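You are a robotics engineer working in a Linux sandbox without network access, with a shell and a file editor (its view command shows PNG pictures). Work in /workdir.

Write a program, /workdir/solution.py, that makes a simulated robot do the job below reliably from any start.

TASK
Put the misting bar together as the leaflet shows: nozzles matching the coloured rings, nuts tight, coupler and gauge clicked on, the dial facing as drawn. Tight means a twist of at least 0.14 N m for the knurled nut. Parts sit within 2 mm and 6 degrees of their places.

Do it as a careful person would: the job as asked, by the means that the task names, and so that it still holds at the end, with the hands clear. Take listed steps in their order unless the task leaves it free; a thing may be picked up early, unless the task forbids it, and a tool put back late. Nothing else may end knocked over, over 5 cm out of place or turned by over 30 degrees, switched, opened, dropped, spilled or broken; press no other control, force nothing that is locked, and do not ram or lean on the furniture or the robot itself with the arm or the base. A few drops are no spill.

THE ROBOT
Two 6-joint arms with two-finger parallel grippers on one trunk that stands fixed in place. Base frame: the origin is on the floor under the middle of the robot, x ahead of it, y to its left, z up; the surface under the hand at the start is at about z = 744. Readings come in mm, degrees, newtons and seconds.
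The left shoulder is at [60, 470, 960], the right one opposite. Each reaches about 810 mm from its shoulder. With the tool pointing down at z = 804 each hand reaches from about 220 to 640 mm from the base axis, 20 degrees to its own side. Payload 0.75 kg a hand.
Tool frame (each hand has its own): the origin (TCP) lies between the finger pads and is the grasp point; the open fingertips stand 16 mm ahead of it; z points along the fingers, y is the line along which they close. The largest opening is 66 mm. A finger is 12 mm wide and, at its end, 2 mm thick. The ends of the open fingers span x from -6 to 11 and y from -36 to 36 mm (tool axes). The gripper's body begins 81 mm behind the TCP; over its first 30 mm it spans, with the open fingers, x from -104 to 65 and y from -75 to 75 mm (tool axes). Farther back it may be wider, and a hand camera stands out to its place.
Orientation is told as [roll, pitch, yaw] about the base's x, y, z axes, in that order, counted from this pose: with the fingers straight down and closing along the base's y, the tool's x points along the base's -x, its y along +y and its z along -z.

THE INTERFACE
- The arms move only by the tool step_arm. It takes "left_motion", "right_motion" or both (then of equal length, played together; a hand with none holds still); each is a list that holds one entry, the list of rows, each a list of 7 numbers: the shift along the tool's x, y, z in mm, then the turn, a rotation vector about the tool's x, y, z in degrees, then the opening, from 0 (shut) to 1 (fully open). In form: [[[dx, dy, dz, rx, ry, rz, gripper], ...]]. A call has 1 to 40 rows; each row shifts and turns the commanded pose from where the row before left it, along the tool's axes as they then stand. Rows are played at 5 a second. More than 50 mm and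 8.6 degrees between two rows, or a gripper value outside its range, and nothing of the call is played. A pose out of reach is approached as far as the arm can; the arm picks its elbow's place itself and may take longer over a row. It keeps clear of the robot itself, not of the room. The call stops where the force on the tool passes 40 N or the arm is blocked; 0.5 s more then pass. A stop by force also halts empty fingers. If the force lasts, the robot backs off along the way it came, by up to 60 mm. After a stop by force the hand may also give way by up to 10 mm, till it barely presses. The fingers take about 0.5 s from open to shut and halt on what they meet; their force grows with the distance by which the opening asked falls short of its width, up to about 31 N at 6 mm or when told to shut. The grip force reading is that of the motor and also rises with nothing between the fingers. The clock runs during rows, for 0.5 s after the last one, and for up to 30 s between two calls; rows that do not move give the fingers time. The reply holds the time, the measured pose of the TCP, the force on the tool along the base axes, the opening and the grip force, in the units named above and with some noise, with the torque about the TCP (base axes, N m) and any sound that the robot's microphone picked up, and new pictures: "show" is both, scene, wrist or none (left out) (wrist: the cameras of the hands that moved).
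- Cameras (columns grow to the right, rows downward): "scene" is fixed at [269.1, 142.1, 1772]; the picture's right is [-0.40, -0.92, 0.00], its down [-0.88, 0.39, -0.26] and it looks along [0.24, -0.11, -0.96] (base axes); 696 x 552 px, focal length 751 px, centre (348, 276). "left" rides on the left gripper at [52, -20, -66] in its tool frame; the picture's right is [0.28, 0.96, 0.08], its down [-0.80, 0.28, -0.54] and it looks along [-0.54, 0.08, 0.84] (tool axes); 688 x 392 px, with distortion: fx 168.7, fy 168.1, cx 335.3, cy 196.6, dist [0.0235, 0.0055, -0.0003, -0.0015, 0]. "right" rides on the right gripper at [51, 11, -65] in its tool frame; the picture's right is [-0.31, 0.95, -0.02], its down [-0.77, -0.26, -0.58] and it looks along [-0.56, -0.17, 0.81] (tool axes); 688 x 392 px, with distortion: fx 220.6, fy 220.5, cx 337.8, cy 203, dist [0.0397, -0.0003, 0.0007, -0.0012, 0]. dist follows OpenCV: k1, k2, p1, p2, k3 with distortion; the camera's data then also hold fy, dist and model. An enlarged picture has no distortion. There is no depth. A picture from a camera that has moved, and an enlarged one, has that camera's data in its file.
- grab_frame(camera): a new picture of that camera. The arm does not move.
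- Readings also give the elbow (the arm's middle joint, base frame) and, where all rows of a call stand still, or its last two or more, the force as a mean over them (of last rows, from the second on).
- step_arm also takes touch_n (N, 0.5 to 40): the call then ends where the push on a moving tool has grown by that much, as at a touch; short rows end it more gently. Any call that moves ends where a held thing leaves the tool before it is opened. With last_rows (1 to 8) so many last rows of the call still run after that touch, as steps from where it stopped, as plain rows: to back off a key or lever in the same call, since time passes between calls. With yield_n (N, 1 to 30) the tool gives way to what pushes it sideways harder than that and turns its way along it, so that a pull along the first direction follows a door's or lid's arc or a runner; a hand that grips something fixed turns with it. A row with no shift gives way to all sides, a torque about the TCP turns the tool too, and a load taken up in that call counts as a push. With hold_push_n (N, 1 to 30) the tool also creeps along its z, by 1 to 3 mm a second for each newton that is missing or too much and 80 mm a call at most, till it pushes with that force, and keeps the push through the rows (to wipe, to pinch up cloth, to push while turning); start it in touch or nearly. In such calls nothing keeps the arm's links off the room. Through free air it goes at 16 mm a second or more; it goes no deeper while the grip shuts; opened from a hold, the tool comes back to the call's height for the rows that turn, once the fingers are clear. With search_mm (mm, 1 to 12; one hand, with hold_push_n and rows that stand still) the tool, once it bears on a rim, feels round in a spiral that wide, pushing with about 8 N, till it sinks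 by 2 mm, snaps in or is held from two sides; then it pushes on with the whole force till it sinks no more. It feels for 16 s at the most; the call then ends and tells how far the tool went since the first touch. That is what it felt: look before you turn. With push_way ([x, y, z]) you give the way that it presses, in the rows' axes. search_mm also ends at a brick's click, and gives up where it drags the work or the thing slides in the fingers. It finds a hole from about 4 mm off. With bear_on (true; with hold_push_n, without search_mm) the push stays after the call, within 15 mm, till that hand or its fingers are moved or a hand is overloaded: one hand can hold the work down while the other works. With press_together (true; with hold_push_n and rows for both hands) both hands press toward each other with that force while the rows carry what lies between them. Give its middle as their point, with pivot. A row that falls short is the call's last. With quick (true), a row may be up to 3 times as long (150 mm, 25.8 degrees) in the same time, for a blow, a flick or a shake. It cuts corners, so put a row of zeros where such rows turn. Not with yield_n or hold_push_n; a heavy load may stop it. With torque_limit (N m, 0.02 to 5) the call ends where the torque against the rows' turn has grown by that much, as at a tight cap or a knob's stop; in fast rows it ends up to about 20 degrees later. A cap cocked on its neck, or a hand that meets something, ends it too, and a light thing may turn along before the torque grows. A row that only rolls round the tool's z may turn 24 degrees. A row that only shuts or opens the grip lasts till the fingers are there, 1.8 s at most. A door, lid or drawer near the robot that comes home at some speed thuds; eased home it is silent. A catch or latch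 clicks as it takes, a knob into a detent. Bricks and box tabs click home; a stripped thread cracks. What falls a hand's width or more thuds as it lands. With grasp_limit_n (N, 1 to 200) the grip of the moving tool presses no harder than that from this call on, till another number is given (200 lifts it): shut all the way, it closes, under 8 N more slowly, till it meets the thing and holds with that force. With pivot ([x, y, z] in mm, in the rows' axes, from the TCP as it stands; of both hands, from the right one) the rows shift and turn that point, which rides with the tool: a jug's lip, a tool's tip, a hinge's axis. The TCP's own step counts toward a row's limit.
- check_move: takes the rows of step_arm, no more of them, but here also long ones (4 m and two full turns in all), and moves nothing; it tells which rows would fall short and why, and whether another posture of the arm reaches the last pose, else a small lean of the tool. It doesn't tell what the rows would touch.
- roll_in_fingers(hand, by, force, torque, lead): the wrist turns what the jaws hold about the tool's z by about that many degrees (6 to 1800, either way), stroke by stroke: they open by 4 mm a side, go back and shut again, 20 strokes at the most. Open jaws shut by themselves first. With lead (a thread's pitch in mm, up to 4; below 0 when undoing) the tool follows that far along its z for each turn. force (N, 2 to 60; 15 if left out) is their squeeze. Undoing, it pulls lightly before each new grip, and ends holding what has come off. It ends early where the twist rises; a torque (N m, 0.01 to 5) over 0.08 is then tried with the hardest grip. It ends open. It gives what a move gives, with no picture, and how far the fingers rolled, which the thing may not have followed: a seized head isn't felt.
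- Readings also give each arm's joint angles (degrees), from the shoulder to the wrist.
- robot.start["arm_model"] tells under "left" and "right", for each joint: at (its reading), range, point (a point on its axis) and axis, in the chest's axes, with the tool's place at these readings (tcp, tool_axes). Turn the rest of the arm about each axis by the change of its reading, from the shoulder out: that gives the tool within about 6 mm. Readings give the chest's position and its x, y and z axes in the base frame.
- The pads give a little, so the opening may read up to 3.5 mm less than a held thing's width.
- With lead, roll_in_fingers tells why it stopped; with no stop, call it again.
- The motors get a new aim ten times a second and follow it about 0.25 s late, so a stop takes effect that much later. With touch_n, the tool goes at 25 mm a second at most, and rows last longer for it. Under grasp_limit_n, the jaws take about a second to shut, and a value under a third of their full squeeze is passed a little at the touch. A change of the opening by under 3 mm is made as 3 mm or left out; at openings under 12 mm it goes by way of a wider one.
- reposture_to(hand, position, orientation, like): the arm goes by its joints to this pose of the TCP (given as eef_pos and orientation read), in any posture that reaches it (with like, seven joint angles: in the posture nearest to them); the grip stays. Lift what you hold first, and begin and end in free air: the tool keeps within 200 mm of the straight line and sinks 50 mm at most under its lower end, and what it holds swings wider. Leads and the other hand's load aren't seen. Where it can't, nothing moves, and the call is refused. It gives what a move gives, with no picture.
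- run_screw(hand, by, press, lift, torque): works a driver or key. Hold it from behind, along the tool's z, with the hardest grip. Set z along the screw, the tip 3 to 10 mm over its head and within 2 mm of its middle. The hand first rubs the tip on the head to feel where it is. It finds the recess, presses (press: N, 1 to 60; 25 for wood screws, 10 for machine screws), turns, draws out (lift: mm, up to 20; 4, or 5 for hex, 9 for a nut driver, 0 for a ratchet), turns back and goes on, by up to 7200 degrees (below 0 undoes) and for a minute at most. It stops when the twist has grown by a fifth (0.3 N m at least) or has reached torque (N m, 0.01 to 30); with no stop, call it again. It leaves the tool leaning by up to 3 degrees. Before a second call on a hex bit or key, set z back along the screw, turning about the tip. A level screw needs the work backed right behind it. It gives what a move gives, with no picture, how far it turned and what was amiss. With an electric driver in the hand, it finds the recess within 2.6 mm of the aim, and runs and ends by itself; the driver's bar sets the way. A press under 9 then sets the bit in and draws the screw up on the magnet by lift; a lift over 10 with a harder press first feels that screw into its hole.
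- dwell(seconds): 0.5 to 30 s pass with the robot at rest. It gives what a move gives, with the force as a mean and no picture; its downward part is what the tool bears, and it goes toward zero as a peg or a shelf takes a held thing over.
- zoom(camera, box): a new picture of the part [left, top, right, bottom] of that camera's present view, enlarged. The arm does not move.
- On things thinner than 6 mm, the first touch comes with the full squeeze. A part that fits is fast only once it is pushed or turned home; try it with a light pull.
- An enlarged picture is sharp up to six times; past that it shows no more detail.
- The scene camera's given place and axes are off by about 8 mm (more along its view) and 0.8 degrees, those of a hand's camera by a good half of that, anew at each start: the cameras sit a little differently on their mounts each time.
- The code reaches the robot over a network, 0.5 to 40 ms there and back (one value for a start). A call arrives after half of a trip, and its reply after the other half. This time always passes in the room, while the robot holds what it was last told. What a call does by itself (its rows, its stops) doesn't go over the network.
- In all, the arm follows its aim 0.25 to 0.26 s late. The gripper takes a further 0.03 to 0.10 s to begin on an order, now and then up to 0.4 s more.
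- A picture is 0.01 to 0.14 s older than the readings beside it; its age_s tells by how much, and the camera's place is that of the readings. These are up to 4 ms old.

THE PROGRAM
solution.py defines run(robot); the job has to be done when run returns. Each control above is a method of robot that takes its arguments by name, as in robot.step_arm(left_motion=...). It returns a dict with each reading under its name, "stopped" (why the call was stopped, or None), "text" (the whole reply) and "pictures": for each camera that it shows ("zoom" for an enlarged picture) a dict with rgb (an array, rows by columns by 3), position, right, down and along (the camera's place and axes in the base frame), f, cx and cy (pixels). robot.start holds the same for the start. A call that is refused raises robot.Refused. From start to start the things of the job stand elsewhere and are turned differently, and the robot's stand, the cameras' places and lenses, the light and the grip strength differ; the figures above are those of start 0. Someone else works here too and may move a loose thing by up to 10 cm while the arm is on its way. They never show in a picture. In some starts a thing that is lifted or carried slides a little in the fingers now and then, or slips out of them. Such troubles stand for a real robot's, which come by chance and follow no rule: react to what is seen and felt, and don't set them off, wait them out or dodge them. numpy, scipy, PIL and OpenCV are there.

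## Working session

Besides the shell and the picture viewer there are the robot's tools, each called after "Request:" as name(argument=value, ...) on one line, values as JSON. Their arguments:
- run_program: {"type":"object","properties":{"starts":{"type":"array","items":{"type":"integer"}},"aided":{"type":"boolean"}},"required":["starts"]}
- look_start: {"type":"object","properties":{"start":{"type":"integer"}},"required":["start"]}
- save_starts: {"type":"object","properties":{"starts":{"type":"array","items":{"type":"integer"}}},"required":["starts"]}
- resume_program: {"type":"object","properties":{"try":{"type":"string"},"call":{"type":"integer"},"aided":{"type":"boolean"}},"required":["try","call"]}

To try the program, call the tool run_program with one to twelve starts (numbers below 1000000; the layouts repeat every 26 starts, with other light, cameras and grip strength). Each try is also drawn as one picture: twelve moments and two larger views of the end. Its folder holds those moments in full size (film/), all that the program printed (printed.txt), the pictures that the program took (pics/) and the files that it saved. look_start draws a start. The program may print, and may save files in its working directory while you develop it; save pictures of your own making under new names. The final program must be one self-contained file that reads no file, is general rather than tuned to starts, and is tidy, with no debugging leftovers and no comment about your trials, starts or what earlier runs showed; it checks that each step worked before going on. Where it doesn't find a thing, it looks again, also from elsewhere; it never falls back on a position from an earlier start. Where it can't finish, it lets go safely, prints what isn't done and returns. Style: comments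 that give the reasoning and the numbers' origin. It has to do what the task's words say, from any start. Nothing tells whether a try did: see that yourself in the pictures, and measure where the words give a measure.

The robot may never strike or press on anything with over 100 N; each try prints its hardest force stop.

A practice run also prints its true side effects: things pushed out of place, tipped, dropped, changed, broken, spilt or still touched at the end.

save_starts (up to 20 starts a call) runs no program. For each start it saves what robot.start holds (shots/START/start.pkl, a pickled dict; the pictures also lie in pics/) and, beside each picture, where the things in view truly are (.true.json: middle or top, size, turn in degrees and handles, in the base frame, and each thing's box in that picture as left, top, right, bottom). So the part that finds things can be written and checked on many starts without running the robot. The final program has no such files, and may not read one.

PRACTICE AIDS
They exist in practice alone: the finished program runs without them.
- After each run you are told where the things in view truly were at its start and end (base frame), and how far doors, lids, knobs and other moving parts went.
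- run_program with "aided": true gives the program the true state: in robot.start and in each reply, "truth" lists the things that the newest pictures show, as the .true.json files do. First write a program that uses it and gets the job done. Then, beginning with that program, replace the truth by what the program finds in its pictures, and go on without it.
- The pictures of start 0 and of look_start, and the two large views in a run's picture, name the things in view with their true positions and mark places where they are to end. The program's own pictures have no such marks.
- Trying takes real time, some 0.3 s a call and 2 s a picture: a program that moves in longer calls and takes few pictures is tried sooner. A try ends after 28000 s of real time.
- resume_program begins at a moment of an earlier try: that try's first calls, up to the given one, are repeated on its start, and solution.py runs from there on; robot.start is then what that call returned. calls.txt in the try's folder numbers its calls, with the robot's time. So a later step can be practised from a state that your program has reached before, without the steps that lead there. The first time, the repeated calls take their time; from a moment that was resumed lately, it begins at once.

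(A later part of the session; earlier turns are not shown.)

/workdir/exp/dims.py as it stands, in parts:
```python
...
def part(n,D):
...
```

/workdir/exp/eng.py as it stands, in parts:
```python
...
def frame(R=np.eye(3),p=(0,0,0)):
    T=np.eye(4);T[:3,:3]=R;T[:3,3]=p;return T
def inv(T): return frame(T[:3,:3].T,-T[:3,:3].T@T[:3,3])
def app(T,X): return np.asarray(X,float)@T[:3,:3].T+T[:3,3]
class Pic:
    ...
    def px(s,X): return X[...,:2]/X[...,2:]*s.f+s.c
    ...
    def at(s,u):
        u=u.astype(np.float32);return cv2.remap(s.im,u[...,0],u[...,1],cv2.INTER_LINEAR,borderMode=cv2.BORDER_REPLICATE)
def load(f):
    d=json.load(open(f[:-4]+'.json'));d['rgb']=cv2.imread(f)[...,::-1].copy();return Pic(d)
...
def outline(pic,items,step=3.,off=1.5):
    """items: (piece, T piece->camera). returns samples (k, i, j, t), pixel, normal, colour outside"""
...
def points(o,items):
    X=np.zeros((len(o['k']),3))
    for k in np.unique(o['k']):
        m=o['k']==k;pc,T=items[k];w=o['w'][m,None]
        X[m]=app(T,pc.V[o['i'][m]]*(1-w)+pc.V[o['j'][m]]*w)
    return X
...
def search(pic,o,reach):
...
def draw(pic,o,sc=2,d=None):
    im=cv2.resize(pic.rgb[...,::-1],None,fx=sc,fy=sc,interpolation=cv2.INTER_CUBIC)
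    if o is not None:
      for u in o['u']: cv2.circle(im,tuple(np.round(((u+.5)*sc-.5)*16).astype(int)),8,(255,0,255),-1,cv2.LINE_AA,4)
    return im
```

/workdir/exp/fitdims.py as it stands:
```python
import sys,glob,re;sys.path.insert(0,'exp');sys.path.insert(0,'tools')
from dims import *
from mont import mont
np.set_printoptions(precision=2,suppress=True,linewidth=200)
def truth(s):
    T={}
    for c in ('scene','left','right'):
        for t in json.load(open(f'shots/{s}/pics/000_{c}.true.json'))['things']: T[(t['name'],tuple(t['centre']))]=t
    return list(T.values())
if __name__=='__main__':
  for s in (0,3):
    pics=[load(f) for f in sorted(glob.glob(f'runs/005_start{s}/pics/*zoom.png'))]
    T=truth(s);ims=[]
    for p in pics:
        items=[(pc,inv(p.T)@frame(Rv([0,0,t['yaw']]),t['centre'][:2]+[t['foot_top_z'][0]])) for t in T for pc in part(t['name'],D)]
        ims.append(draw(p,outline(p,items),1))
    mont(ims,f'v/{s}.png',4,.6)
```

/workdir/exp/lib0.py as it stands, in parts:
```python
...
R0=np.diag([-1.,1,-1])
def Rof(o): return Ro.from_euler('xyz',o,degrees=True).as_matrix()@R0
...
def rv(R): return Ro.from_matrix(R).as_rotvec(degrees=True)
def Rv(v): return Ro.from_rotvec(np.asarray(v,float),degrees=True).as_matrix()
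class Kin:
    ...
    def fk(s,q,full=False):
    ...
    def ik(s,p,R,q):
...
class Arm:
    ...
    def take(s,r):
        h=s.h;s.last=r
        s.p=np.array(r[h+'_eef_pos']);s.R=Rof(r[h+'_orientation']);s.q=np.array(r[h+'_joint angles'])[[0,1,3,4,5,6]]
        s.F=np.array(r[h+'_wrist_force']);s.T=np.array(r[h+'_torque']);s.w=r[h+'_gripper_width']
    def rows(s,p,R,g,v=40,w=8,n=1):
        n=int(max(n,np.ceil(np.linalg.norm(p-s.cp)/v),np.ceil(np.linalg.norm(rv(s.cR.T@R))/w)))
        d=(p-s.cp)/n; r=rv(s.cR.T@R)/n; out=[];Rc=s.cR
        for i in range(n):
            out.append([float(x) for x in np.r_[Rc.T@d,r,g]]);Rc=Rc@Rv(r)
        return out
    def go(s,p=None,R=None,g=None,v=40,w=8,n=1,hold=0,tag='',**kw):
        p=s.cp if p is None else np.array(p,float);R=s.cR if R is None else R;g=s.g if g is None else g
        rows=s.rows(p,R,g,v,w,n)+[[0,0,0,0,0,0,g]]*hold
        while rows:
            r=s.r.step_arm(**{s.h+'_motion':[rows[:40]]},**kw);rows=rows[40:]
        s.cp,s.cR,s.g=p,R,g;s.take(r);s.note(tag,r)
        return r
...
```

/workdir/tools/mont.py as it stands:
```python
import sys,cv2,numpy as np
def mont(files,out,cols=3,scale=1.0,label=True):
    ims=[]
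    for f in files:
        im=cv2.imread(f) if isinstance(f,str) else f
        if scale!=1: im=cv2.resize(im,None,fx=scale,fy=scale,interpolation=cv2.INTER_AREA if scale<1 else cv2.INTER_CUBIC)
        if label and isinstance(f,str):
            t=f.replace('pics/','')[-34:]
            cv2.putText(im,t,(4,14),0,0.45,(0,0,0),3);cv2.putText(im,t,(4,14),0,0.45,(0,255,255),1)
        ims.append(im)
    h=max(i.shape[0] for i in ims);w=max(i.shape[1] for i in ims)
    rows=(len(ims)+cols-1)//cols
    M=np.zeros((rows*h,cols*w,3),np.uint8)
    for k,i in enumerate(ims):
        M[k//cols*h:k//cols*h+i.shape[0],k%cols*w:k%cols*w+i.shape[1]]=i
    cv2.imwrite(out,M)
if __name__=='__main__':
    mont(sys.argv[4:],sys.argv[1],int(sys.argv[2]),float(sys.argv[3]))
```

```bash
cd /workdir; cat > exp/campose.py <<'E'
import sys,glob,re,pickle,time;sys.path.insert(0,'exp');sys.path.insert(0,'tools')
from fitdims import *
def cam(T0,x): return frame(Rv(x[3:])@T0[:3,:3],T0[:3,3]+x[:3])
M={n:part(n,D) for n in('misting bar','strainer','red nozzle','green nozzle','yellow nozzle','knurled nut')}
def blobs(p):
    im=cv2.GaussianBlur(p.im,(0,0),1)+5;r,g,b=im.transpose(2,0,1)
    return dict(red=(r>1.9*g)&(r>1.6*b)&(r>50),green=(g>1.35*r)&(g>1.35*b)&(g>40),yellow=(r>2*b)&(g>1.7*b)&(r>70),blue=(b>1.4*g)&(b>1.7*r)&(b>40))
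out={}
for s in (5,7,16):
    d=pickle.load(open(f'runs/007_start{s}/log.pkl','rb'))
    obj=[[t['name'],frame(Rv([0,0,t['yaw']]),t['centre'][:2]+[t['foot_top_z'][0]])] for t in truth(s)]
    marks=[(c,app(obj[0][1],[x,0,46])) for c,x in zip(['blue','red','yellow','green','green','yellow','red'],[-188,-120,-60,0,60,120,188])]
    marks+=[(n.split()[0] if 'noz' in n else 'blue',app(T,[0,0,9 if 'noz' in n else 27])) for n,T in obj[1:] if 'nut' not in n]
    for h in('left','right'):
        sh=[x for x in d['shots'] if x['h']==h and x['kind']=='pose'];pics=[Pic(x['pic']) for x in sh]
        mask=np.percentile([p.im.max(2) for p in pics],80,axis=0)<75;mask=cv2.dilate(mask.astype(np.uint8),np.ones((9,9)))>0
        dts=[{c:np.minimum(cv2.distanceTransform((~m).astype(np.uint8),cv2.DIST_L2,3),25) for c,m in blobs(p).items()} for p in pics]
        def cost(x):
            t=0
            for p,dt in zip(pics,dts):
                Ti=inv(p.T@frame(Rv(x[3:]),x[:3]))
                X=app(Ti,[m[1] for m in marks]);U=p.px(X).astype(int)
                for (c,_),x_,u in zip(marks,X,U):
                    if x_[2]>20 and (u>=0).all() and (u<p.size).all() and not mask[u[1],u[0]]: t+=dt[c][u[1],u[0]]-12
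            return t
        x=np.zeros(6);c0=cost(x);rng=np.random.default_rng(0)
        for k in range(500):
            y=x+rng.normal(size=6)*[1,1,1,1,1,1]*(1.5 if k<250 else .5);c=cost(y)
            if c<c0:x,c0=y,c
        res=[];ims=[]
        for p,sx in zip(pics,sh):
            T=p.T@frame(Rv(x[3:]),x[:3])
            for reach in (14,14,10,10,7,5,3,2,2):
                items=[(pc,inv(T)@To) for n,To in obj for pc in M[n]];o=outline(p,items,off=1)
                dd,ok,y=search(p,o,reach);X=points(o,items);u=o['u'].astype(int);ok&=~mask[u[:,1],u[:,0]]&(o['cin']!='mesh')&(o['cin']!='dark')
                a=np.c_[o['n']*p.f,-(o['n']*p.f*X[:,:2]).sum(1)/X[:,2]]/X[:,2:];aw=a@T[:3,:3].T
                J=np.c_[-aw,-np.cross(X@T[:3,:3].T,aw)*np.pi/180];e=np.zeros(6)
                for _ in range(4):
                    w=ok/(1+((dd-J@e)/(reach/3))**2)**2;H=J.T@(J*w[:,None])+np.eye(6)*reach**2/20;e=np.linalg.solve(H,J.T@(w*dd))
                T=cam(T,e)
            q=(ok&(np.abs(dd)<.8)).sum()/max(1,(~mask[u[:,1],u[:,0]]).sum())
            res.append(dict(T=T,T0=p.T,H=H,q=q,r=sx['r'],n=ok.sum()));ims.append(draw(p,o,1))
        E=np.array([np.r_[(inv(r['T0'])@r['T'])[:3,3],rv((inv(r['T0'])@r['T'])[:3,:3])] for r in res]);g=np.array([r['q'] for r in res])>.55
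        print(s,h,g.sum(),'cam frame mean',E[g].mean(0),'sd',E[g].std(0))
        out[s,h]=res
mont(ims[:6],'v/a.png',3,.9)
pickle.dump(out,open('exp/campose.pkl','wb'))
E
time python3 exp/campose.py
```

```text
5 left 8 cam frame mean [-3.19  0.95  2.61 -1.22  0.91  0.61] sd [1.63 1.19 1.71 1.32 1.7  1.11]
5 right 22 cam frame mean [ 1.11  2.65  7.46  0.77 -1.7   1.33] sd [1.27 1.33 1.32 0.39 0.49 0.4 ]
7 left 20 cam frame mean [-7.15 -1.67  5.03 -1.45 -2.06  3.63] sd [2.3  3.09 2.18 0.89 0.9  0.91]
7 right 21 cam frame mean [ 9.96 -2.34  9.17 -1.21 -2.74  1.91] sd [3.59 2.61 1.76 1.26 1.29 1.03]
16 left 19 cam frame mean [ 5.86  0.03 -2.74  0.3  -1.13 -0.06] sd [1.94 1.91 1.27 1.13 0.77 1.1 ]Traceback (most recent call last):
  File "/workdir/exp/campose.py", line 35, in <module>
    dd,ok,y=search(p,o,reach);X=points(o,items);u=o['u'].astype(int);ok&=~mask[u[:,1],u[:,0]]&(o['cin']!='mesh')&(o['cin']!='dark')
            ~~~~~~^^^^^^^^^^^
  File "/workdir/exp/eng.py", line 78, in search
    c=pic.at(o['u'][:,None]+s[None,:,None]*o['n'][:,None])
             ~^^^^^
TypeError: 'NoneType' object is not subscriptable

real	0m34.:00s
user	0m49.266s
sys	0m0.570s
```

View /workdir/v/a.png

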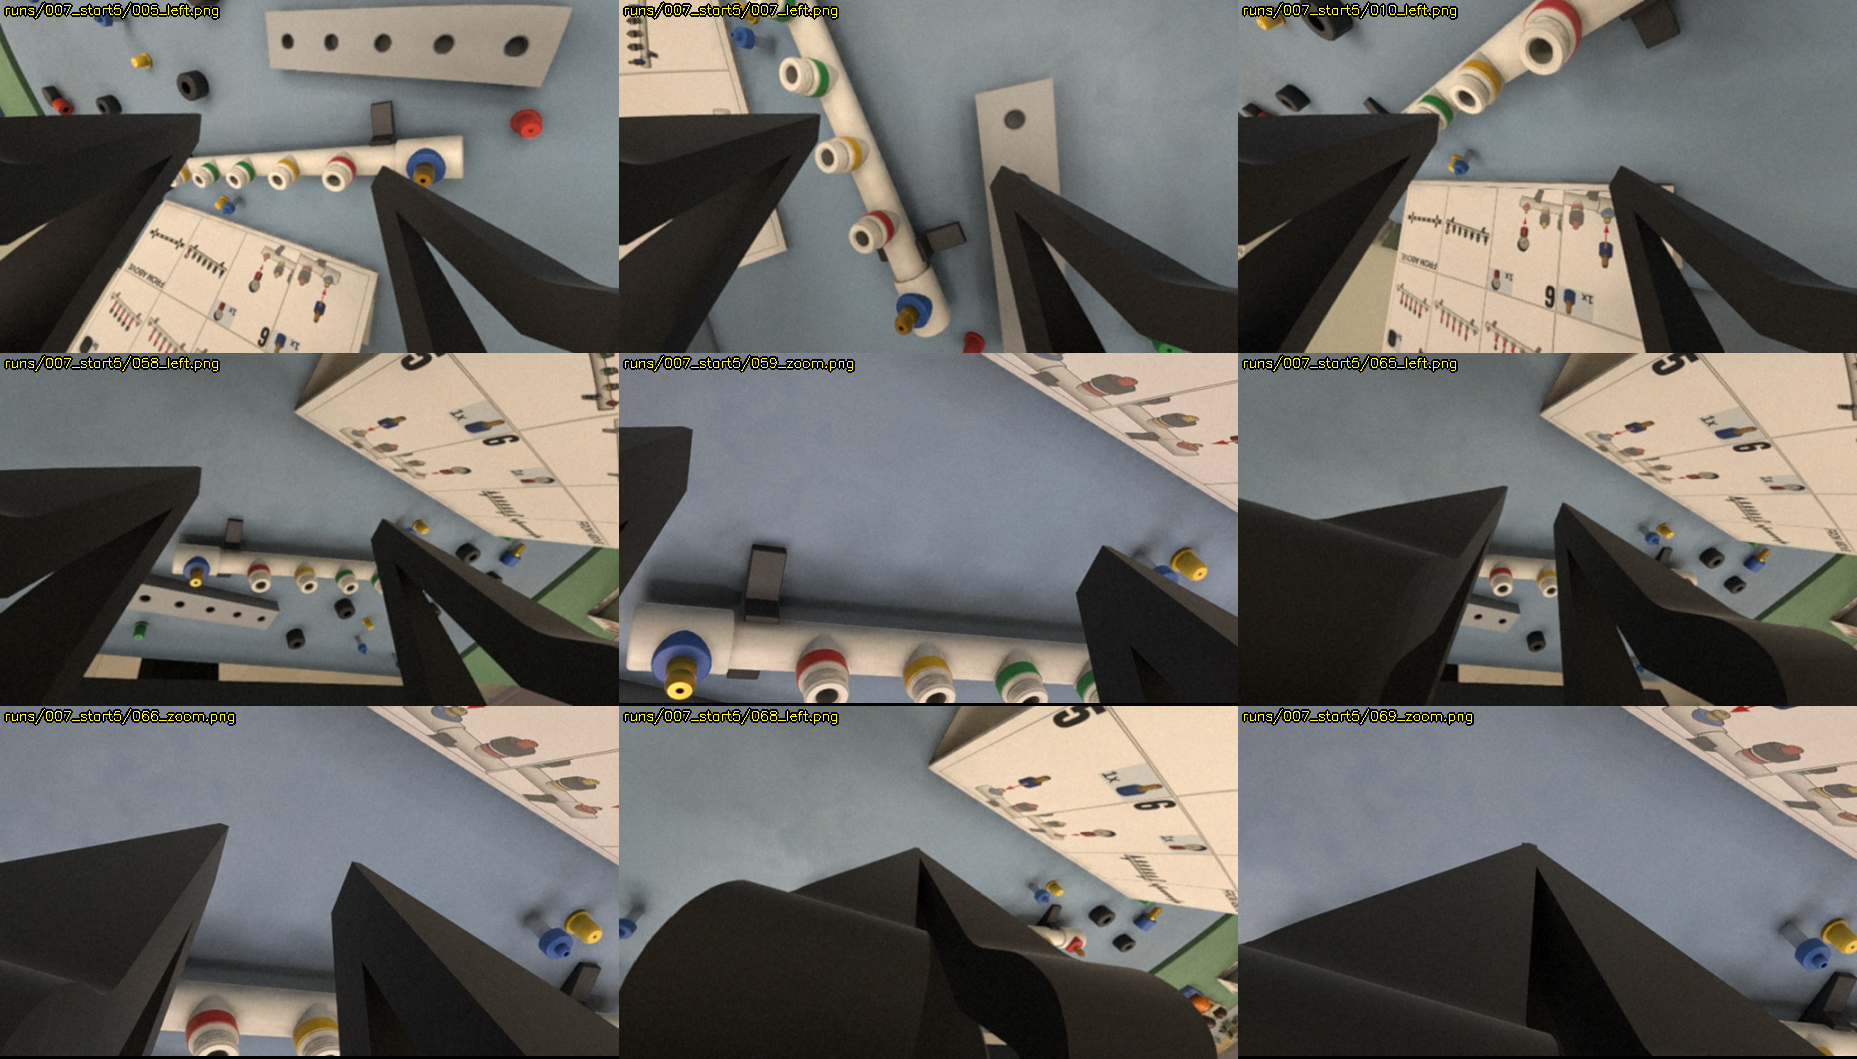

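```bash
cd /workdir; rm v/a.png; sed -i 's/^    for h in(.left.,.right.):/    for h in("left","right")[:2-(s==16)]:/' exp/campose.py; python3 exp/campose.py >/dev/null; cat > exp/kinfit.py <<'E'
import sys,pickle;sys.path.insert(0,'exp')
from lib0 import Kin,Rof
from eng import *
from scipy.optimize import least_squares
np.set_printoptions(precision=2,suppress=True,linewidth=220)
out=pickle.load(open('exp/campose.pkl','rb'))
for (s,h),res in out.items():
    if (s,h)==(5,'left'):continue
    st=pickle.load(open(f'runs/007_start{s}/log.pkl','rb'))['start'];K=Kin(st,h);rows=[]
    for r in res:
        if r['q']<.55 or r['n']<150:continue
        p=np.array(r['r'][h+'_eef_pos']);R=Rof(r['r'][h+'_orientation']);q0=np.array(r['r'][h+'_joint angles'])[[0,1,3,4,5,6]];q=K.ik(p,R,q0)
        _,_,P,A=K.fk(q,True);c=r['T0'][:3,3];Rc=r['T0'][:3,:3];k=np.pi/180
        e=np.r_[r['T'][:3,3]-c,rv(r['T'][:3,:3]@Rc.T)]
        Jq=np.r_[np.cross(A,c-P).T*k,A.T]
        rot=lambda Ax,o:np.r_[np.cross(Ax,c-o).T*k,Ax.T]
        tr=lambda Ax:np.r_[Ax.T,np.zeros((3,len(Ax)))]
        ms=[(1,(P[1]+P[2])/2,.8),(2,(P[2]+P[4])/2,.7),(4,P[4]+60*R[:,2],.3),(5,p-100*R[:,2]-20*R[:,0],.5)]
        tau=np.array([sum(np.cross(x-P[j],[0,0,-9.8e-3*m])@A[j] for l,x,m in ms if l>=j) for j in range(6)])
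        B=dict(q=Jq,he=np.c_[tr(R.T),rot(R.T,p)],g=(Jq*tau)[:,1:],base=np.c_[tr(np.eye(3)),rot(np.eye(3),P[1])],gain=Jq*(q-K.at)/57,
               sin=np.c_[Jq*np.sin(q*k),Jq*np.cos(q*k)],wrot=rot(np.eye(3),p),sg=(Jq*np.sign(tau))[:,3:])
        C=np.linalg.inv(r['H'])*2+np.diag([.3,.3,.3,.1,.1,.1])**2
        rows.append((e,B,np.linalg.cholesky(np.linalg.inv(C)).T,p-c,q,tau,np.linalg.solve(Jq,e)))
    print(s,h,len(rows))
    sig=dict(q=1.5,he=[4,4,4,1,1,1],g=[.3,.3,2,2,2],base=[1,1,1,.3,.3,.3],gain=1,sin=1,wrot=2,sg=1)
    for names in(['q','he'],['q','he','g'],['q','he','g','base'],['q','he','g','gain'],['q','he','g','sin'],['q','he','g','wrot'],['q','he','g','sg'],['q','he','g','sg','base','gain','wrot']):
        J=[np.hstack([B[n] for n in names]) for e,B,*_ in rows];pr=np.concatenate([np.ones(rows[0][1][n].shape[1])/sig[n] for n in names])
        x=np.linalg.lstsq(np.vstack([r[2]@j for r,j in zip(rows,J)]+[np.diag(pr)]),np.concatenate([r[2]@r[0] for r in rows]+[0*pr]),rcond=None)[0]
        E=np.array([r[0]-j@x for r,j in zip(rows,J)]);E[:,:3]+=np.cross(np.radians(E[:,3:]),[r[3] for r in rows])
        print('  ',names,np.sqrt((E**2).mean(0)),x if names[-1] in('sg',) or names==['q','he','g','wrot'] else '')
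E
python3 exp/kinfit.py
```

```text
5 right 22
   ['q', 'he'] [0.4  0.37 0.36 0.13 0.19 0.11] 
   ['q', 'he', 'g'] [0.35 0.33 0.25 0.13 0.19 0.1 ] 
   ['q', 'he', 'g', 'base'] [0.33 0.24 0.2  0.1  0.16 0.08] 
   ['q', 'he', 'g', 'gain'] [0.33 0.33 0.24 0.12 0.19 0.09] 
   ['q', 'he', 'g', 'sin'] [0.33 0.32 0.23 0.11 0.18 0.09] 
   ['q', 'he', 'g', 'wrot'] [0.32 0.28 0.27 0.11 0.16 0.08] [-0.4   0.07  0.1   0.5   0.35  1.14 -5.12 -0.65  4.9   0.28  0.39  0.51 -0.02 -0.02 -0.24  0.15 -1.39 -0.07  0.34  0.15]
   ['q', 'he', 'g', 'sg'] [0.34 0.34 0.25 0.12 0.19 0.09] [-0.45  0.35  0.03  0.65  0.51  0.96 -5.06 -0.62  4.11  0.29  0.51  0.43 -0.03 -0.04 -0.26  0.1  -0.18 -0.03 -0.03 -0.04]
   ['q', 'he', 'g', 'sg', 'base', 'gain', 'wrot'] [0.31 0.23 0.21 0.1  0.15 0.07] 
7 left 20
   ['q', 'he'] [0.77 0.76 0.71 0.17 0.3  0.18] 
   ['q', 'he', 'g'] [0.75 0.71 0.65 0.17 0.3  0.18] 
   ['q', 'he', 'g', 'base'] [0.63 0.65 0.41 0.17 0.27 0.16] 
   ['q', 'he', 'g', 'gain'] [0.78 0.66 0.65 0.17 0.3  0.19] 
   ['q', 'he', 'g', 'sin'] [0.74 0.68 0.63 0.17 0.3  0.18] 
   ['q', 'he', 'g', 'wrot'] [0.68 0.65 0.56 0.17 0.26 0.16] [ 1.61 -0.45  0.64 -3.32 -1.23 -0.98 -4.85 -4.12  3.82 -0.03 -0.03  0.44  0.04 -0.18  0.71  0.36 -2.38 -0.23  0.75  0.37]
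   ['q', 'he', 'g', 'sg'] [0.76 0.71 0.65 0.17 0.31 0.17] [ 1.46  0.22  0.46 -2.83 -0.88 -0.92 -5.01 -4.05  2.03  0.09  0.01  0.41 -0.   -0.21  0.23 -0.12 -1.29  0.05  0.02 -0.03]
   ['q', 'he', 'g', 'sg', 'base', 'gain', 'wrot'] [0.63 0.59 0.37 0.16 0.26 0.16] 
7 right 21
   ['q', 'he'] [1.04 0.62 0.42 0.19 0.32 0.16] 
   ['q', 'he', 'g'] [0.98 0.65 0.36 0.2  0.28 0.15] 
   ['q', 'he', 'g', 'base'] [0.68 0.46 0.37 0.16 0.25 0.14] 
   ['q', 'he', 'g', 'gain'] [0.79 0.68 0.33 0.2  0.27 0.14] 
   ['q', 'he', 'g', 'sin'] [0.77 0.67 0.33 0.2  0.27 0.14] 
   ['q', 'he', 'g', 'wrot'] [0.92 0.6  0.35 0.17 0.26 0.13] [ 0.98 -0.22 -0.36 -2.16 -0.09  2.84 -6.73  3.73  7.44  0.04 -0.02  1.26  0.04  0.06  0.43  0.16  1.37 -0.03 -0.42 -0.69]
   ['q', 'he', 'g', 'sg'] [0.97 0.62 0.37 0.19 0.28 0.15] [ 1.08 -0.46 -0.17 -2.49 -0.18  3.43 -6.73  3.71  8.13  0.04 -0.16  1.52  0.06  0.03  0.04  0.64  1.09  0.08 -0.04  0.  ]
   ['q', 'he', 'g', 'sg', 'base', 'gain', 'wrot'] [0.62 0.5  0.32 0.16 0.25 0.12] 
16 left 18
   ['q', 'he'] [0.68 0.69 1.05 0.33 0.11 0.19] 
   ['q', 'he', 'g'] [0.63 0.75 1.   0.33 0.12 0.18] 
   ['q', 'he', 'g', 'base'] [0.66 0.69 0.98 0.33 0.14 0.18] 
   ['q', 'he', 'g', 'gain'] [0.6  0.6  0.97 0.33 0.14 0.19] 
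   ['q', 'he', 'g', 'sin'] [0.57 0.6  0.97 0.33 0.14 0.19] 
   ['q', 'he', 'g', 'wrot'] [0.63 0.73 1.   0.33 0.13 0.18] [ 0.68  0.61  0.21 -1.88  0.5   0.11  2.59  3.44 -2.66 -0.01 -0.21 -0.05 -0.01 -0.3  -0.18  0.19  1.57 -0.12 -0.19  0.08]
   ['q', 'he', 'g', 'sg'] [0.61 0.74 0.99 0.32 0.12 0.18] [ 0.69  0.33  0.45 -1.91  0.39  0.18  2.47  3.42 -1.99  0.01 -0.18 -0.08  0.01 -0.34 -1.26  0.4   0.61  0.12 -0.03  0.06]
   ['q', 'he', 'g', 'sg', 'base', 'gain', 'wrot'] [0.6  0.6  0.94 0.32 0.15 0.18] 
```

```bash
cd /workdir
cat > exp/chk.py <<'E'
import sys;sys.path.insert(0,'exp')
from lib0 import *
for s in (5,7,16):
    d=pickle.load(open(f'runs/007_start{s}/log.pkl','rb'))
    for h in ('left','right'):
        K=Kin(d['start'],h);E=[]
        for x in d['shots']:
            if x['kind']!='pose' or x['h']!=h:continue
            q=np.array(x['r'][h+'_joint angles'])[[0,1,3,4,5,6]];p,R=K.fk(q)
            E.append(np.r_[p-x['r'][h+'_eef_pos'],rv(R@Rof(x['r'][h+'_orientation']).T)])
        p,R,P,A=K.fk(np.array([0,0,90,0,0,0]),True)
        print(s,h,np.mean(E,0),np.std(E,0))
        if s==5: print(p,R.ravel(),P.ravel(),A.ravel())
E
python3 exp/chk.py
cat exp/lib0.py > solution.py; cat >> solution.py <<'E'
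def proj(p,X):
    d=np.asarray(X,float)-p['position']; z=d@p['along']
    return np.array([p['cx']+p['f']*(d@p['right'])/z,p['cy']+p['f']*(d@p['down'])/z])
def play(a,qs,tag='',**kw):
    rows=[]
    for q in qs:
        p,R=a.kin.fk(q);rows.append([float(x) for x in np.r_[a.cR.T@(p-a.cp),rv(a.cR.T@R),a.g]]);a.cp,a.cR=p,R
    r=a.r.step_arm(**{a.h+'_motion':[rows]},**kw);a.take(r)
    a.qm=a.kin.ik(a.p,a.R,a.q);a.qc=qs[-1]
def run(robot):
    log=[];rng=np.random.default_rng(0)
    L=Arm(robot,'left',log);a=Arm(robot,'right',log);sc=robot.start['pictures']['scene']
    L.go([250,400,1000],R0)
    P=np.array([400,-100,870.]);d=P-sc['position'];az=np.degrees(np.arctan2(d[1],d[0]));el=np.degrees(np.arctan2(-(d[2]+90),np.hypot(*d[:2])))
    for yaw,g in ((-90,1),(0,1),(90,0)):
        a.go(P,Rv([0,0,az])@Rv([0,el,0])@Rv([0,0,yaw])@R0,g=g,hold=3)
        u=proj(sc,a.p-100*a.R[:,2]).astype(int)
        r=robot.zoom(camera='scene',box=[int(u[0]-150),int(max(0,u[1]-120)),int(u[0]+150),int(u[1]+120)])
        log[-1]['pic']=r['pictures']['zoom']
    a.go([450,-100,880],R0,g=1)
    q0=a.kin.ik(a.cp,a.cR,a.q);a.qc=q0
    db=np.array([.3,1.0,.65,.7,.35,.4]);res=[]
    def dith(A0,A1,n,rep): return [db*x*(-1)**i for i,x in enumerate(np.linspace(A0,A1,n)) for _ in range(rep)]+[0*db]
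    for name,seq in (('none',[0*db]*2),('2-.6x12r1',dith(2,.6,12,1)),('3-1x12r1',dith(3,1,12,1)),('4-1x24r1',dith(4,1,24,1)),('2-.7x12r2',dith(2,.7,12,2)),('1.6-.7x10r3',dith(1.6,.7,10,3))):
        E=[];Q=[]
        for k in range(8):
            q=q0+rng.normal(size=6)*1.2
            play(a,list(np.linspace(a.qc,q,5)[1:])+[q+x for x in seq])
            E.append(a.p-a.cp);Q.append(a.qm-q)
        res.append(f'{name} {np.mean(E,0)} {np.std(E,0)} {np.mean(Q,0)} {np.std(Q,0)}')
    pickle.dump(log,open('log.pkl','wb'))
    print('\n'*3000);print('\n'.join(res))
E
```

```text
5 left [-0.01  0.15 -0.08 -0.01 -0.02 -0.03] [0.26 0.25 0.27 0.05 0.05 0.05]
[ 619.26  470.17 1260.06] [ 0. -0.  1. -0.  1.  0. -1. -0.  0.] [  59.9   470.2   911.9    59.9   470.2   959.9   119.44  470.26 1259.92  319.46  470.21 1259.88  419.43  470.21 1259.96  524.25  470.21 1259.95] [ 0.  0. -1.  0.  1.  0.  0.  1.  0. -1. -0. -0. -0.  1.  0. -1. -0. -0.]
5 right [-0.06  0.19 -0.16 -0.01  0.01  0.02] [0.26 0.26 0.33 0.06 0.05 0.05]
[ 619.19 -469.71 1259.96] [ 0. -0.  1.  0.  1.  0. -1.  0.  0.] [  59.9  -469.8   911.8    59.9  -469.8   959.9   119.46 -469.8  1259.9   319.46 -469.82 1259.92  419.47 -469.83 1259.88  524.18 -469.79 1259.83] [ 0.  0.  1. -0.  1.  0. -0.  1. -0.  1.  0. -0. -0.  1. -0.  1.  0. -0.]
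7 left [ 0.15 -0.11  0.11  0.02  0.01 -0.02] [0.24 0.27 0.33 0.05 0.04 0.04]
7 right [-0.   -0.23  0.27  0.01 -0.   -0.02] [0.25 0.28 0.31 0.05 0.04 0.05]
16 left [ 0.31  0.06 -0.01  0.   -0.   -0.02] [0.25 0.23 0.34 0.04 0.04 0.04]
16 right [ 0.41 -0.01 -0.08  0.01 -0.   -0.02] [0.28 0.16 0.25 0.05 0.04 0.05]
```

Request:
run_program(starts=[3])

```text
start 3: the program crashed; ended at 30 s after 17 calls; force stops 0; side effects: none; picture: runs/008_start3/film.png
truly, at the start (base frame, mm): misting bar middle [488.0, 32.0, 773.0], turned -101.0 degrees; strainer middle [504.0, 403.0, 760.0], turned -138.0 degrees; red nozzle middle [610.0, -326.0, 751.0], turned 64.0 degrees; strainer middle [389.0, -161.0, 760.0], turned 14.0 degrees; yellow nozzle middle [298.0, 55.0, 751.0], turned 169.0 degrees; strainer middle [592.0, 144.0, 760.0], turned -129.0 degrees; green nozzle middle [268.0, 20.0, 751.0], turned 4.0 degrees; strainer middle [569.0, -69.0, 760.0], turned -141.0 degrees; green nozzle middle [294.0, 213.0, 751.0], turned 82.0 degrees; strainer middle [297.0, -93.0, 760.0], turned 96.0 degrees; yellow nozzle middle [400.0, -299.0, 751.0], turned 118.0 degrees; knurled nut middle [412.0, 53.0, 752.0], turned 57.0 degrees; knurled nut middle [488.0, -377.0, 752.0], turned -164.0 degrees; knurled nut middle [317.0, -355.0, 752.0], turned -149.0 degrees; knurled nut middle [515.0, -274.0, 752.0], turned -161.0 degrees; knurled nut middle [306.0, -21.0, 752.0], turned 72.0 degrees
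truly, at the end (base frame, mm): misting bar middle [488.0, 32.0, 773.0], turned -101.0 degrees; strainer middle [504.0, 403.0, 760.0], turned -138.0 degrees; red nozzle middle [610.0, -326.0, 751.0], turned 64.0 degrees; strainer middle [389.0, -161.0, 760.0], turned 14.0 degrees; yellow nozzle middle [298.0, 55.0, 751.0], turned 169.0 degrees; strainer middle [592.0, 144.0, 760.0], turned -129.0 degrees; green nozzle middle [268.0, 20.0, 751.0], turned 4.0 degrees; strainer middle [569.0, -69.0, 760.0], turned -141.0 degrees; green nozzle middle [294.0, 213.0, 751.0], turned 82.0 degrees; strainer middle [297.0, -93.0, 760.0], turned 96.0 degrees; yellow nozzle middle [400.0, -299.0, 751.0], turned 118.0 degrees; knurled nut middle [412.0, 53.0, 752.0], turned 57.0 degrees; knurled nut middle [488.0, -377.0, 752.0], turned -164.0 degrees; knurled nut middle [317.0, -355.0, 752.0], turned -149.0 degrees; knurled nut middle [515.0, -274.0, 752.0], turned -161.0 degrees; knurled nut middle [306.0, -21.0, 752.0], turned 72.0 degrees
 left t 2.4 cmd [ 250.  400. 1000.] err [ 1.8 -2.9 -0.5] [-0.7 -0.2  0.1] dq [ 0.02  0.27 -0.08  0.6  -0.61  0.01] F [ 5.3 -1.8  1.2] T [-0.04 -0.2   0.  ] w 65.9 
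 right t 4.7 cmd [ 400. -100.  870.] err [-1.1  0.4  1.3] [0.06 0.19 0.54] dq [ 0.08 -0.14  0.01  0.11  0.18 -0.5 ] F [-7.6 -8.8  0.2] T [-0.03  0.06 -0.01] w 65.9 
 right t 8.2 cmd [ 400. -100.  870.] err [-0.2  0.   1.6] [-0.04 -0.09 -0.15] dq [ 0.04 -0.14 -0.05 -0.06  0.18  0.19] F [-6.5 -7.  -0.9] T [ 0.08 -0.03 -0.02] w 65.9 
 right t 11.8 cmd [ 400. -100.  870.] err [0.9 1.4 2.3] [ 0.24 -0.2  -0.06] dq [ 0.02 -0.01 -0.47  0.03  0.17  0.07] F [2.5 2.4 2.2] T [-0.16  0.07 -0.04] w 0.0 
 right t 16.3 cmd [ 450. -100.  880.] err [ -3.5   0.1 -12.3] [-1.11  1.49  0.61] dq [ 0.18  1.65 -0.61  0.22  0.81 -0.48] F [ 1.5  1.3 -1.1] T [-0.13  0.16 -0.04] w 65.9 
Traceback (most recent call last):
  File "solution.py", line 87, in run
    play(a,list(np.linspace(a.qc,q,5)[1:])+[q+x for x in seq])
    ~~~~^^^^^^^^^^^^^^^^^^^^^^^^^^^^^^^^^^^^^^^^^^^^^^^^^^^^^^
  File "solution.py", line 67, in play
    r=a.r.step_arm(**{a.h+'_motion':[rows]},**kw);a.take(r)
Refused: row 6 steps farther than a row can; nothing moved
```

```bash
cd /workdir; rm -f v/a.png; cat > exp/grid.py <<'E'
import sys,pickle;sys.path.insert(0,'exp');sys.path.insert(0,'tools')
from lib0 import Rof
from eng import *
from mont import mont
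ims=[]
for k,l in enumerate([l for l in pickle.load(open('runs/008_start3/log.pkl','rb')) if 'pic' in l]):
    p=Pic(l['pic']);x=np.array([-1.45,3.09,1.1,-0.34,-0.77,-0.43]);Tc=frame(Rv(x[3:])@p.T[:3,:3],p.T[:3,3]+x[:3])
    T=inv(Tc)@frame(Rof(l['r']['right_orientation']),l['r']['right_eef_pos'])
    a,z=np.meshgrid(np.arange(-125,125,.4),np.arange(-230,30,.4))
    X=np.stack([a*(k!=1),a*(k==1),z],-1);im=p.at(p.px(app(T,X)))
    im=(255*(im/255)**.6).astype(np.uint8)[...,::-1].copy()
    for v in range(-120,121,20): cv2.line(im,(int((v+125)/.4),0),(int((v+125)/.4),700),(0,200,0),1);cv2.putText(im,str(v),(int((v+125)/.4)-12,644),0,.4,(0,0,255),1)
    for v in range(-220,21,20): cv2.line(im,(0,int((v+230)/.4)),(700,int((v+230)/.4)),(0,200,0),1);cv2.putText(im,str(v),(0,int((v+230)/.4)),0,.4,(0,0,255),1)
    ims.append(im)
mont(ims,'v/a.png',3)
E
python3 exp/grid.py
```

```text
Traceback (most recent call last):
  File "/workdir/exp/grid.py", line 6, in <module>
    for k,l in enumerate([l for l in pickle.load(open('runs/008_start3/log.pkl','rb')) if 'pic' in l]):
                                                 ~~~~^^^^^^^^^^^^^^^^^^^^^^^^^^^^^^^^
FileNotFoundError: [Errno 2] No such file or directory: 'runs/008_start3/log.pkl'
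```

View /workdir/v/a.png

```text
The path /workdir/v/a.png does not exist. Please provide a valid path.
```

```bash
cd /workdir; python3 - <<'E'
s=open('solution.py').read()
s=s.replace("('3-1x12r1',dith(3,1,12,1)),('4-1x24r1',dith(4,1,24,1)),","('2-1x24r1',dith(2,1,24,1)),")
s=s.replace("db=np.array([.3,1.0,.65,.7,.35,.4])","db=np.array([.3,1.0,-.65,.7,-.35,.4])")
s=s.replace("    pickle.dump(log,","""    steps=[]
    for P in ([450,-100,880],[350,-350,880]):
        a.go(P,R0);q0=a.kin.ik(a.cp,a.cR,a.q);play(a,[q0])
        for k in range(70):
            q=a.qm.copy();u=np.sign(q0-q+rng.normal(size=6)*.4)*rng.uniform(.5,2,6)*np.abs(db)
            play(a,[q+u]*2);steps.append((u,a.qm-q,a.F,a.T))
    pickle.dump(steps,open('steps.pkl','wb'))
    pickle.dump(log,""")
s=s.replace("((-90,1),(0,1),(90,0)):","((-90,1),(0,1),(90,0))*int(el<30):")
open('solution.py','w').write(s)
E
cat > tools/plot.py <<'E'
import numpy as np,cv2
def plot(series,title='',w=330,h=240,line=False):
    im=np.full((h,w,3),255,np.uint8);X=np.concatenate([s[0] for s in series]);Y=np.concatenate([s[1] for s in series])
    x0,x1,y0,y1=X.min(),X.max()+1e-9,Y.min(),Y.max()+1e-9
    f=lambda x,y:(int(35+(x-x0)/(x1-x0)*(w-45)),int(h-20-(y-y0)/(y1-y0)*(h-40)))
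    for lo,hi,ax in((x0,x1,0),(y0,y1,1)):
        st=10**np.floor(np.log10((hi-lo)/3));st*=[1,2,5][int(np.searchsorted([7,14],(hi-lo)/st))]
        for v in np.arange(np.ceil(lo/st)*st,hi,st):
            a,b=(f(v,y0),f(v,y1)) if ax==0 else (f(x0,v),f(x1,v))
            cv2.line(im,a,b,(220,220,220));cv2.putText(im,f'{round(v,3):g}',(a[0]-10,h-5) if ax==0 else (0,a[1]+4),0,.35,(0,0,0))
    for s,c in zip(series,[(255,0,0),(0,0,255),(0,160,0),(200,0,200),(0,160,200),(0,0,0)]*5):
        P=[f(x,y) for x,y in zip(*s)]
        for p in P: cv2.circle(im,p,2,c,-1)
        if line: cv2.polylines(im,[np.array(P)],False,c)
    cv2.putText(im,title,(40,13),0,.45,(0,0,0));return im
E
```

```text
(no output)
```

Request:
run_program(starts=[3,1])

```text
start 3: the program ran to its end; ended at 357 s after 192 calls; force stops 0; side effects: none; picture: runs/009_start3/film.png
truly, at the start (base frame, mm): misting bar middle [488.0, 32.0, 773.0], turned -101.0 degrees; strainer middle [504.0, 403.0, 760.0], turned -138.0 degrees; red nozzle middle [610.0, -326.0, 751.0], turned 64.0 degrees; strainer middle [389.0, -161.0, 760.0], turned 14.0 degrees; yellow nozzle middle [298.0, 55.0, 751.0], turned 169.0 degrees; strainer middle [592.0, 144.0, 760.0], turned -129.0 degrees; green nozzle middle [268.0, 20.0, 751.0], turned 4.0 degrees; strainer middle [569.0, -69.0, 760.0], turned -141.0 degrees; green nozzle middle [294.0, 213.0, 751.0], turned 82.0 degrees; strainer middle [297.0, -93.0, 760.0], turned 96.0 degrees; yellow nozzle middle [400.0, -299.0, 751.0], turned 118.0 degrees; knurled nut middle [412.0, 53.0, 752.0], turned 57.0 degrees; knurled nut middle [488.0, -377.0, 752.0], turned -164.0 degrees; knurled nut middle [317.0, -355.0, 752.0], turned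 -149.0 degrees; knurled nut middle [515.0, -274.0, 752.0], turned -161.0 degrees; knurled nut middle [306.0, -21.0, 752.0], turned 72.0 degrees
truly, at the end (base frame, mm): misting bar middle [488.0, 32.0, 773.0], turned -101.0 degrees; strainer middle [504.0, 403.0, 760.0], turned -138.0 degrees; red nozzle middle [610.0, -326.0, 751.0], turned 64.0 degrees; strainer middle [389.0, -161.0, 760.0], turned 14.0 degrees; yellow nozzle middle [298.0, 55.0, 751.0], turned 169.0 degrees; strainer middle [592.0, 144.0, 760.0], turned -129.0 degrees; green nozzle middle [268.0, 20.0, 751.0], turned 4.0 degrees; strainer middle [569.0, -69.0, 760.0], turned -141.0 degrees; green nozzle middle [294.0, 213.0, 751.0], turned 82.0 degrees; strainer middle [297.0, -93.0, 760.0], turned 96.0 degrees; yellow nozzle middle [400.0, -299.0, 751.0], turned 118.0 degrees; knurled nut middle [412.0, 53.0, 752.0], turned 57.0 degrees; knurled nut middle [488.0, -377.0, 752.0], turned -164.0 degrees; knurled nut middle [317.0, -355.0, 752.0], turned -149.0 degrees; knurled nut middle [515.0, -274.0, 752.0], turned -161.0 degrees; knurled nut middle [306.0, -21.0, 752.0], turned 72.0 degrees





















































































































































































































































































































































































































































































































































































































































































































































































































































































































































































































































































































































































































































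









































































































































































































































































































































































































































































































































































































































































































































none [-0.4  -0.3  -9.07] [1.49 1.15 5.87] [-0.06  1.21 -0.46  0.16  0.25 -0.34] [0.17 0.61 0.3  0.15 0.33 0.25]
2-.6x12r1 [-1.65 -0.56 -9.35] [0.83 1.08 3.65] [ 0.02  1.1  -0.17  0.16  0.17 -0.18] [0.06 0.29 0.28 0.07 0.21 0.07]
2-1x24r1 [-1.95  0.03 -7.88] [0.58 0.73 2.46] [ 0.11  0.94 -0.18  0.1   0.24 -0.05] [0.05 0.29 0.17 0.13 0.1  0.12]
2-.7x12r2 [-1.45 -0.77 -6.19] [0.76 0.81 2.23] [-0.    0.54  0.21  0.14 -0.04 -0.15] [0.07 0.16 0.26 0.09 0.15 0.19]
1.6-.7x10r3 [-1.88 -1.61 -7.54] [1.   0.9  1.06] [-0.03  0.7   0.17  0.13  0.21 -0.34] [0.08 0.16 0.36 0.1  0.18 0.18]

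start 1: the program ran to its end; ended at 347 s after 186 calls; force stops 0; side effects: none; picture: runs/009_start1/film.png
truly, at the start (base frame, mm): misting bar middle [521.0, 30.0, 779.0], turned -91.0 degrees; strainer middle [319.0, 237.0, 765.0], turned 176.0 degrees; red nozzle middle [607.0, 95.0, 756.0], turned 19.0 degrees; strainer middle [409.0, -73.0, 765.0], turned 21.0 degrees; yellow nozzle middle [297.0, 113.0, 756.0], turned -135.0 degrees; strainer middle [621.0, 193.0, 765.0], turned -19.0 degrees; green nozzle middle [412.0, -332.0, 756.0], turned 21.0 degrees; strainer middle [589.0, -112.0, 765.0], turned 92.0 degrees; green nozzle middle [397.0, 3.0, 756.0], turned 47.0 degrees; strainer middle [516.0, 334.0, 765.0], turned 86.0 degrees; yellow nozzle middle [374.0, -148.0, 756.0], turned 151.0 degrees; knurled nut middle [574.0, 346.0, 757.0], turned 176.0 degrees; knurled nut middle [608.0, -149.0, 757.0], turned 157.0 degrees; knurled nut middle [330.0, -141.0, 757.0], turned 108.0 degrees; knurled nut middle [629.0, -193.0, 757.0], turned 33.0 degrees; knurled nut middle [337.0, 17.0, 757.0], turned -113.0 degrees
truly, at the end (base frame, mm): misting bar middle [521.0, 30.0, 779.0], turned -91.0 degrees; strainer middle [319.0, 237.0, 765.0], turned 176.0 degrees; red nozzle middle [607.0, 95.0, 756.0], turned 19.0 degrees; strainer middle [409.0, -73.0, 765.0], turned 21.0 degrees; yellow nozzle middle [297.0, 113.0, 756.0], turned -135.0 degrees; strainer middle [621.0, 193.0, 765.0], turned -19.0 degrees; green nozzle middle [412.0, -332.0, 756.0], turned 21.0 degrees; strainer middle [589.0, -112.0, 765.0], turned 92.0 degrees; green nozzle middle [397.0, 3.0, 756.0], turned 47.0 degrees; strainer middle [516.0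, 334.0, 765.0], turned 86.0 degrees; yellow nozzle middle [374.0, -148.0, 756.0], turned 151.0 degrees; knurled nut middle [574.0, 346.0, 757.0], turned 176.0 degrees; knurled nut middle [608.0, -149.0, 757.0], turned 157.0 degrees; knurled nut middle [330.0, -141.0, 757.0], turned 108.0 degrees; knurled nut middle [629.0, -193.0, 757.0], turned 33.0 degrees; knurled nut middle [337.0, 17.0, 757.0], turned -113.0 degrees































































































































































































































































































































































































































































































































































































































































































































































































































































































































































































































































































































































































































































































































































































































































































































































































































































































































































































































































































































































































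none [ 0.59 -0.84 -0.79] [1.48 1.27 5.37] [-0.04  0.19 -0.19 -0.18  0.24  0.05] [0.1  0.56 0.38 0.13 0.31 0.14]
2-.6x12r1 [-0.57 -1.54 -7.49] [1.05 1.18 3.95] [-0.01  0.87 -0.12 -0.18  0.19  0.09] [0.05 0.32 0.31 0.07 0.21 0.06]
2-1x24r1 [-1.18 -2.6  -8.97] [0.68 0.69 3.06] [-0.05  0.79  0.32 -0.2  -0.01  0.09] [0.06 0.28 0.21 0.12 0.21 0.07]
2-.7x12r2 [ 0.05 -3.55 -8.57] [0.62 0.72 1.5 ] [-0.18  0.72  0.36 -0.27 -0.09 -0.02] [0.05 0.18 0.24 0.11 0.22 0.1 ]
1.6-.7x10r3 [ 0.43 -3.33 -8.54] [0.63 1.02 1.94] [-0.21  0.79  0.21 -0.21 -0.03 -0.05] [0.05 0.24 0.29 0.1  0.18 0.11]
```

```bash
cd /workdir; rm -f v/a.png v/b.png; sed -i 's/008_start3/009_start3/' exp/grid.py; python3 exp/grid.py; python3 - <<'E'
import sys,pickle,numpy as np;sys.path.insert(0,'tools')
from plot import plot;from mont import mont
ims=[]
for s in(3,1):
    S=pickle.load(open(f'runs/009_start{s}/steps.pkl','rb'));U=np.array([x[0] for x in S]);D=np.array([x[1] for x in S])
    for j in range(6): ims.append(plot([(U[:70,j],D[:70,j]),(U[70:,j],D[70:,j])],f's{s} j{j}'))
mont(ims,'v/b.png',6)
E
```

```text
(no output)
```

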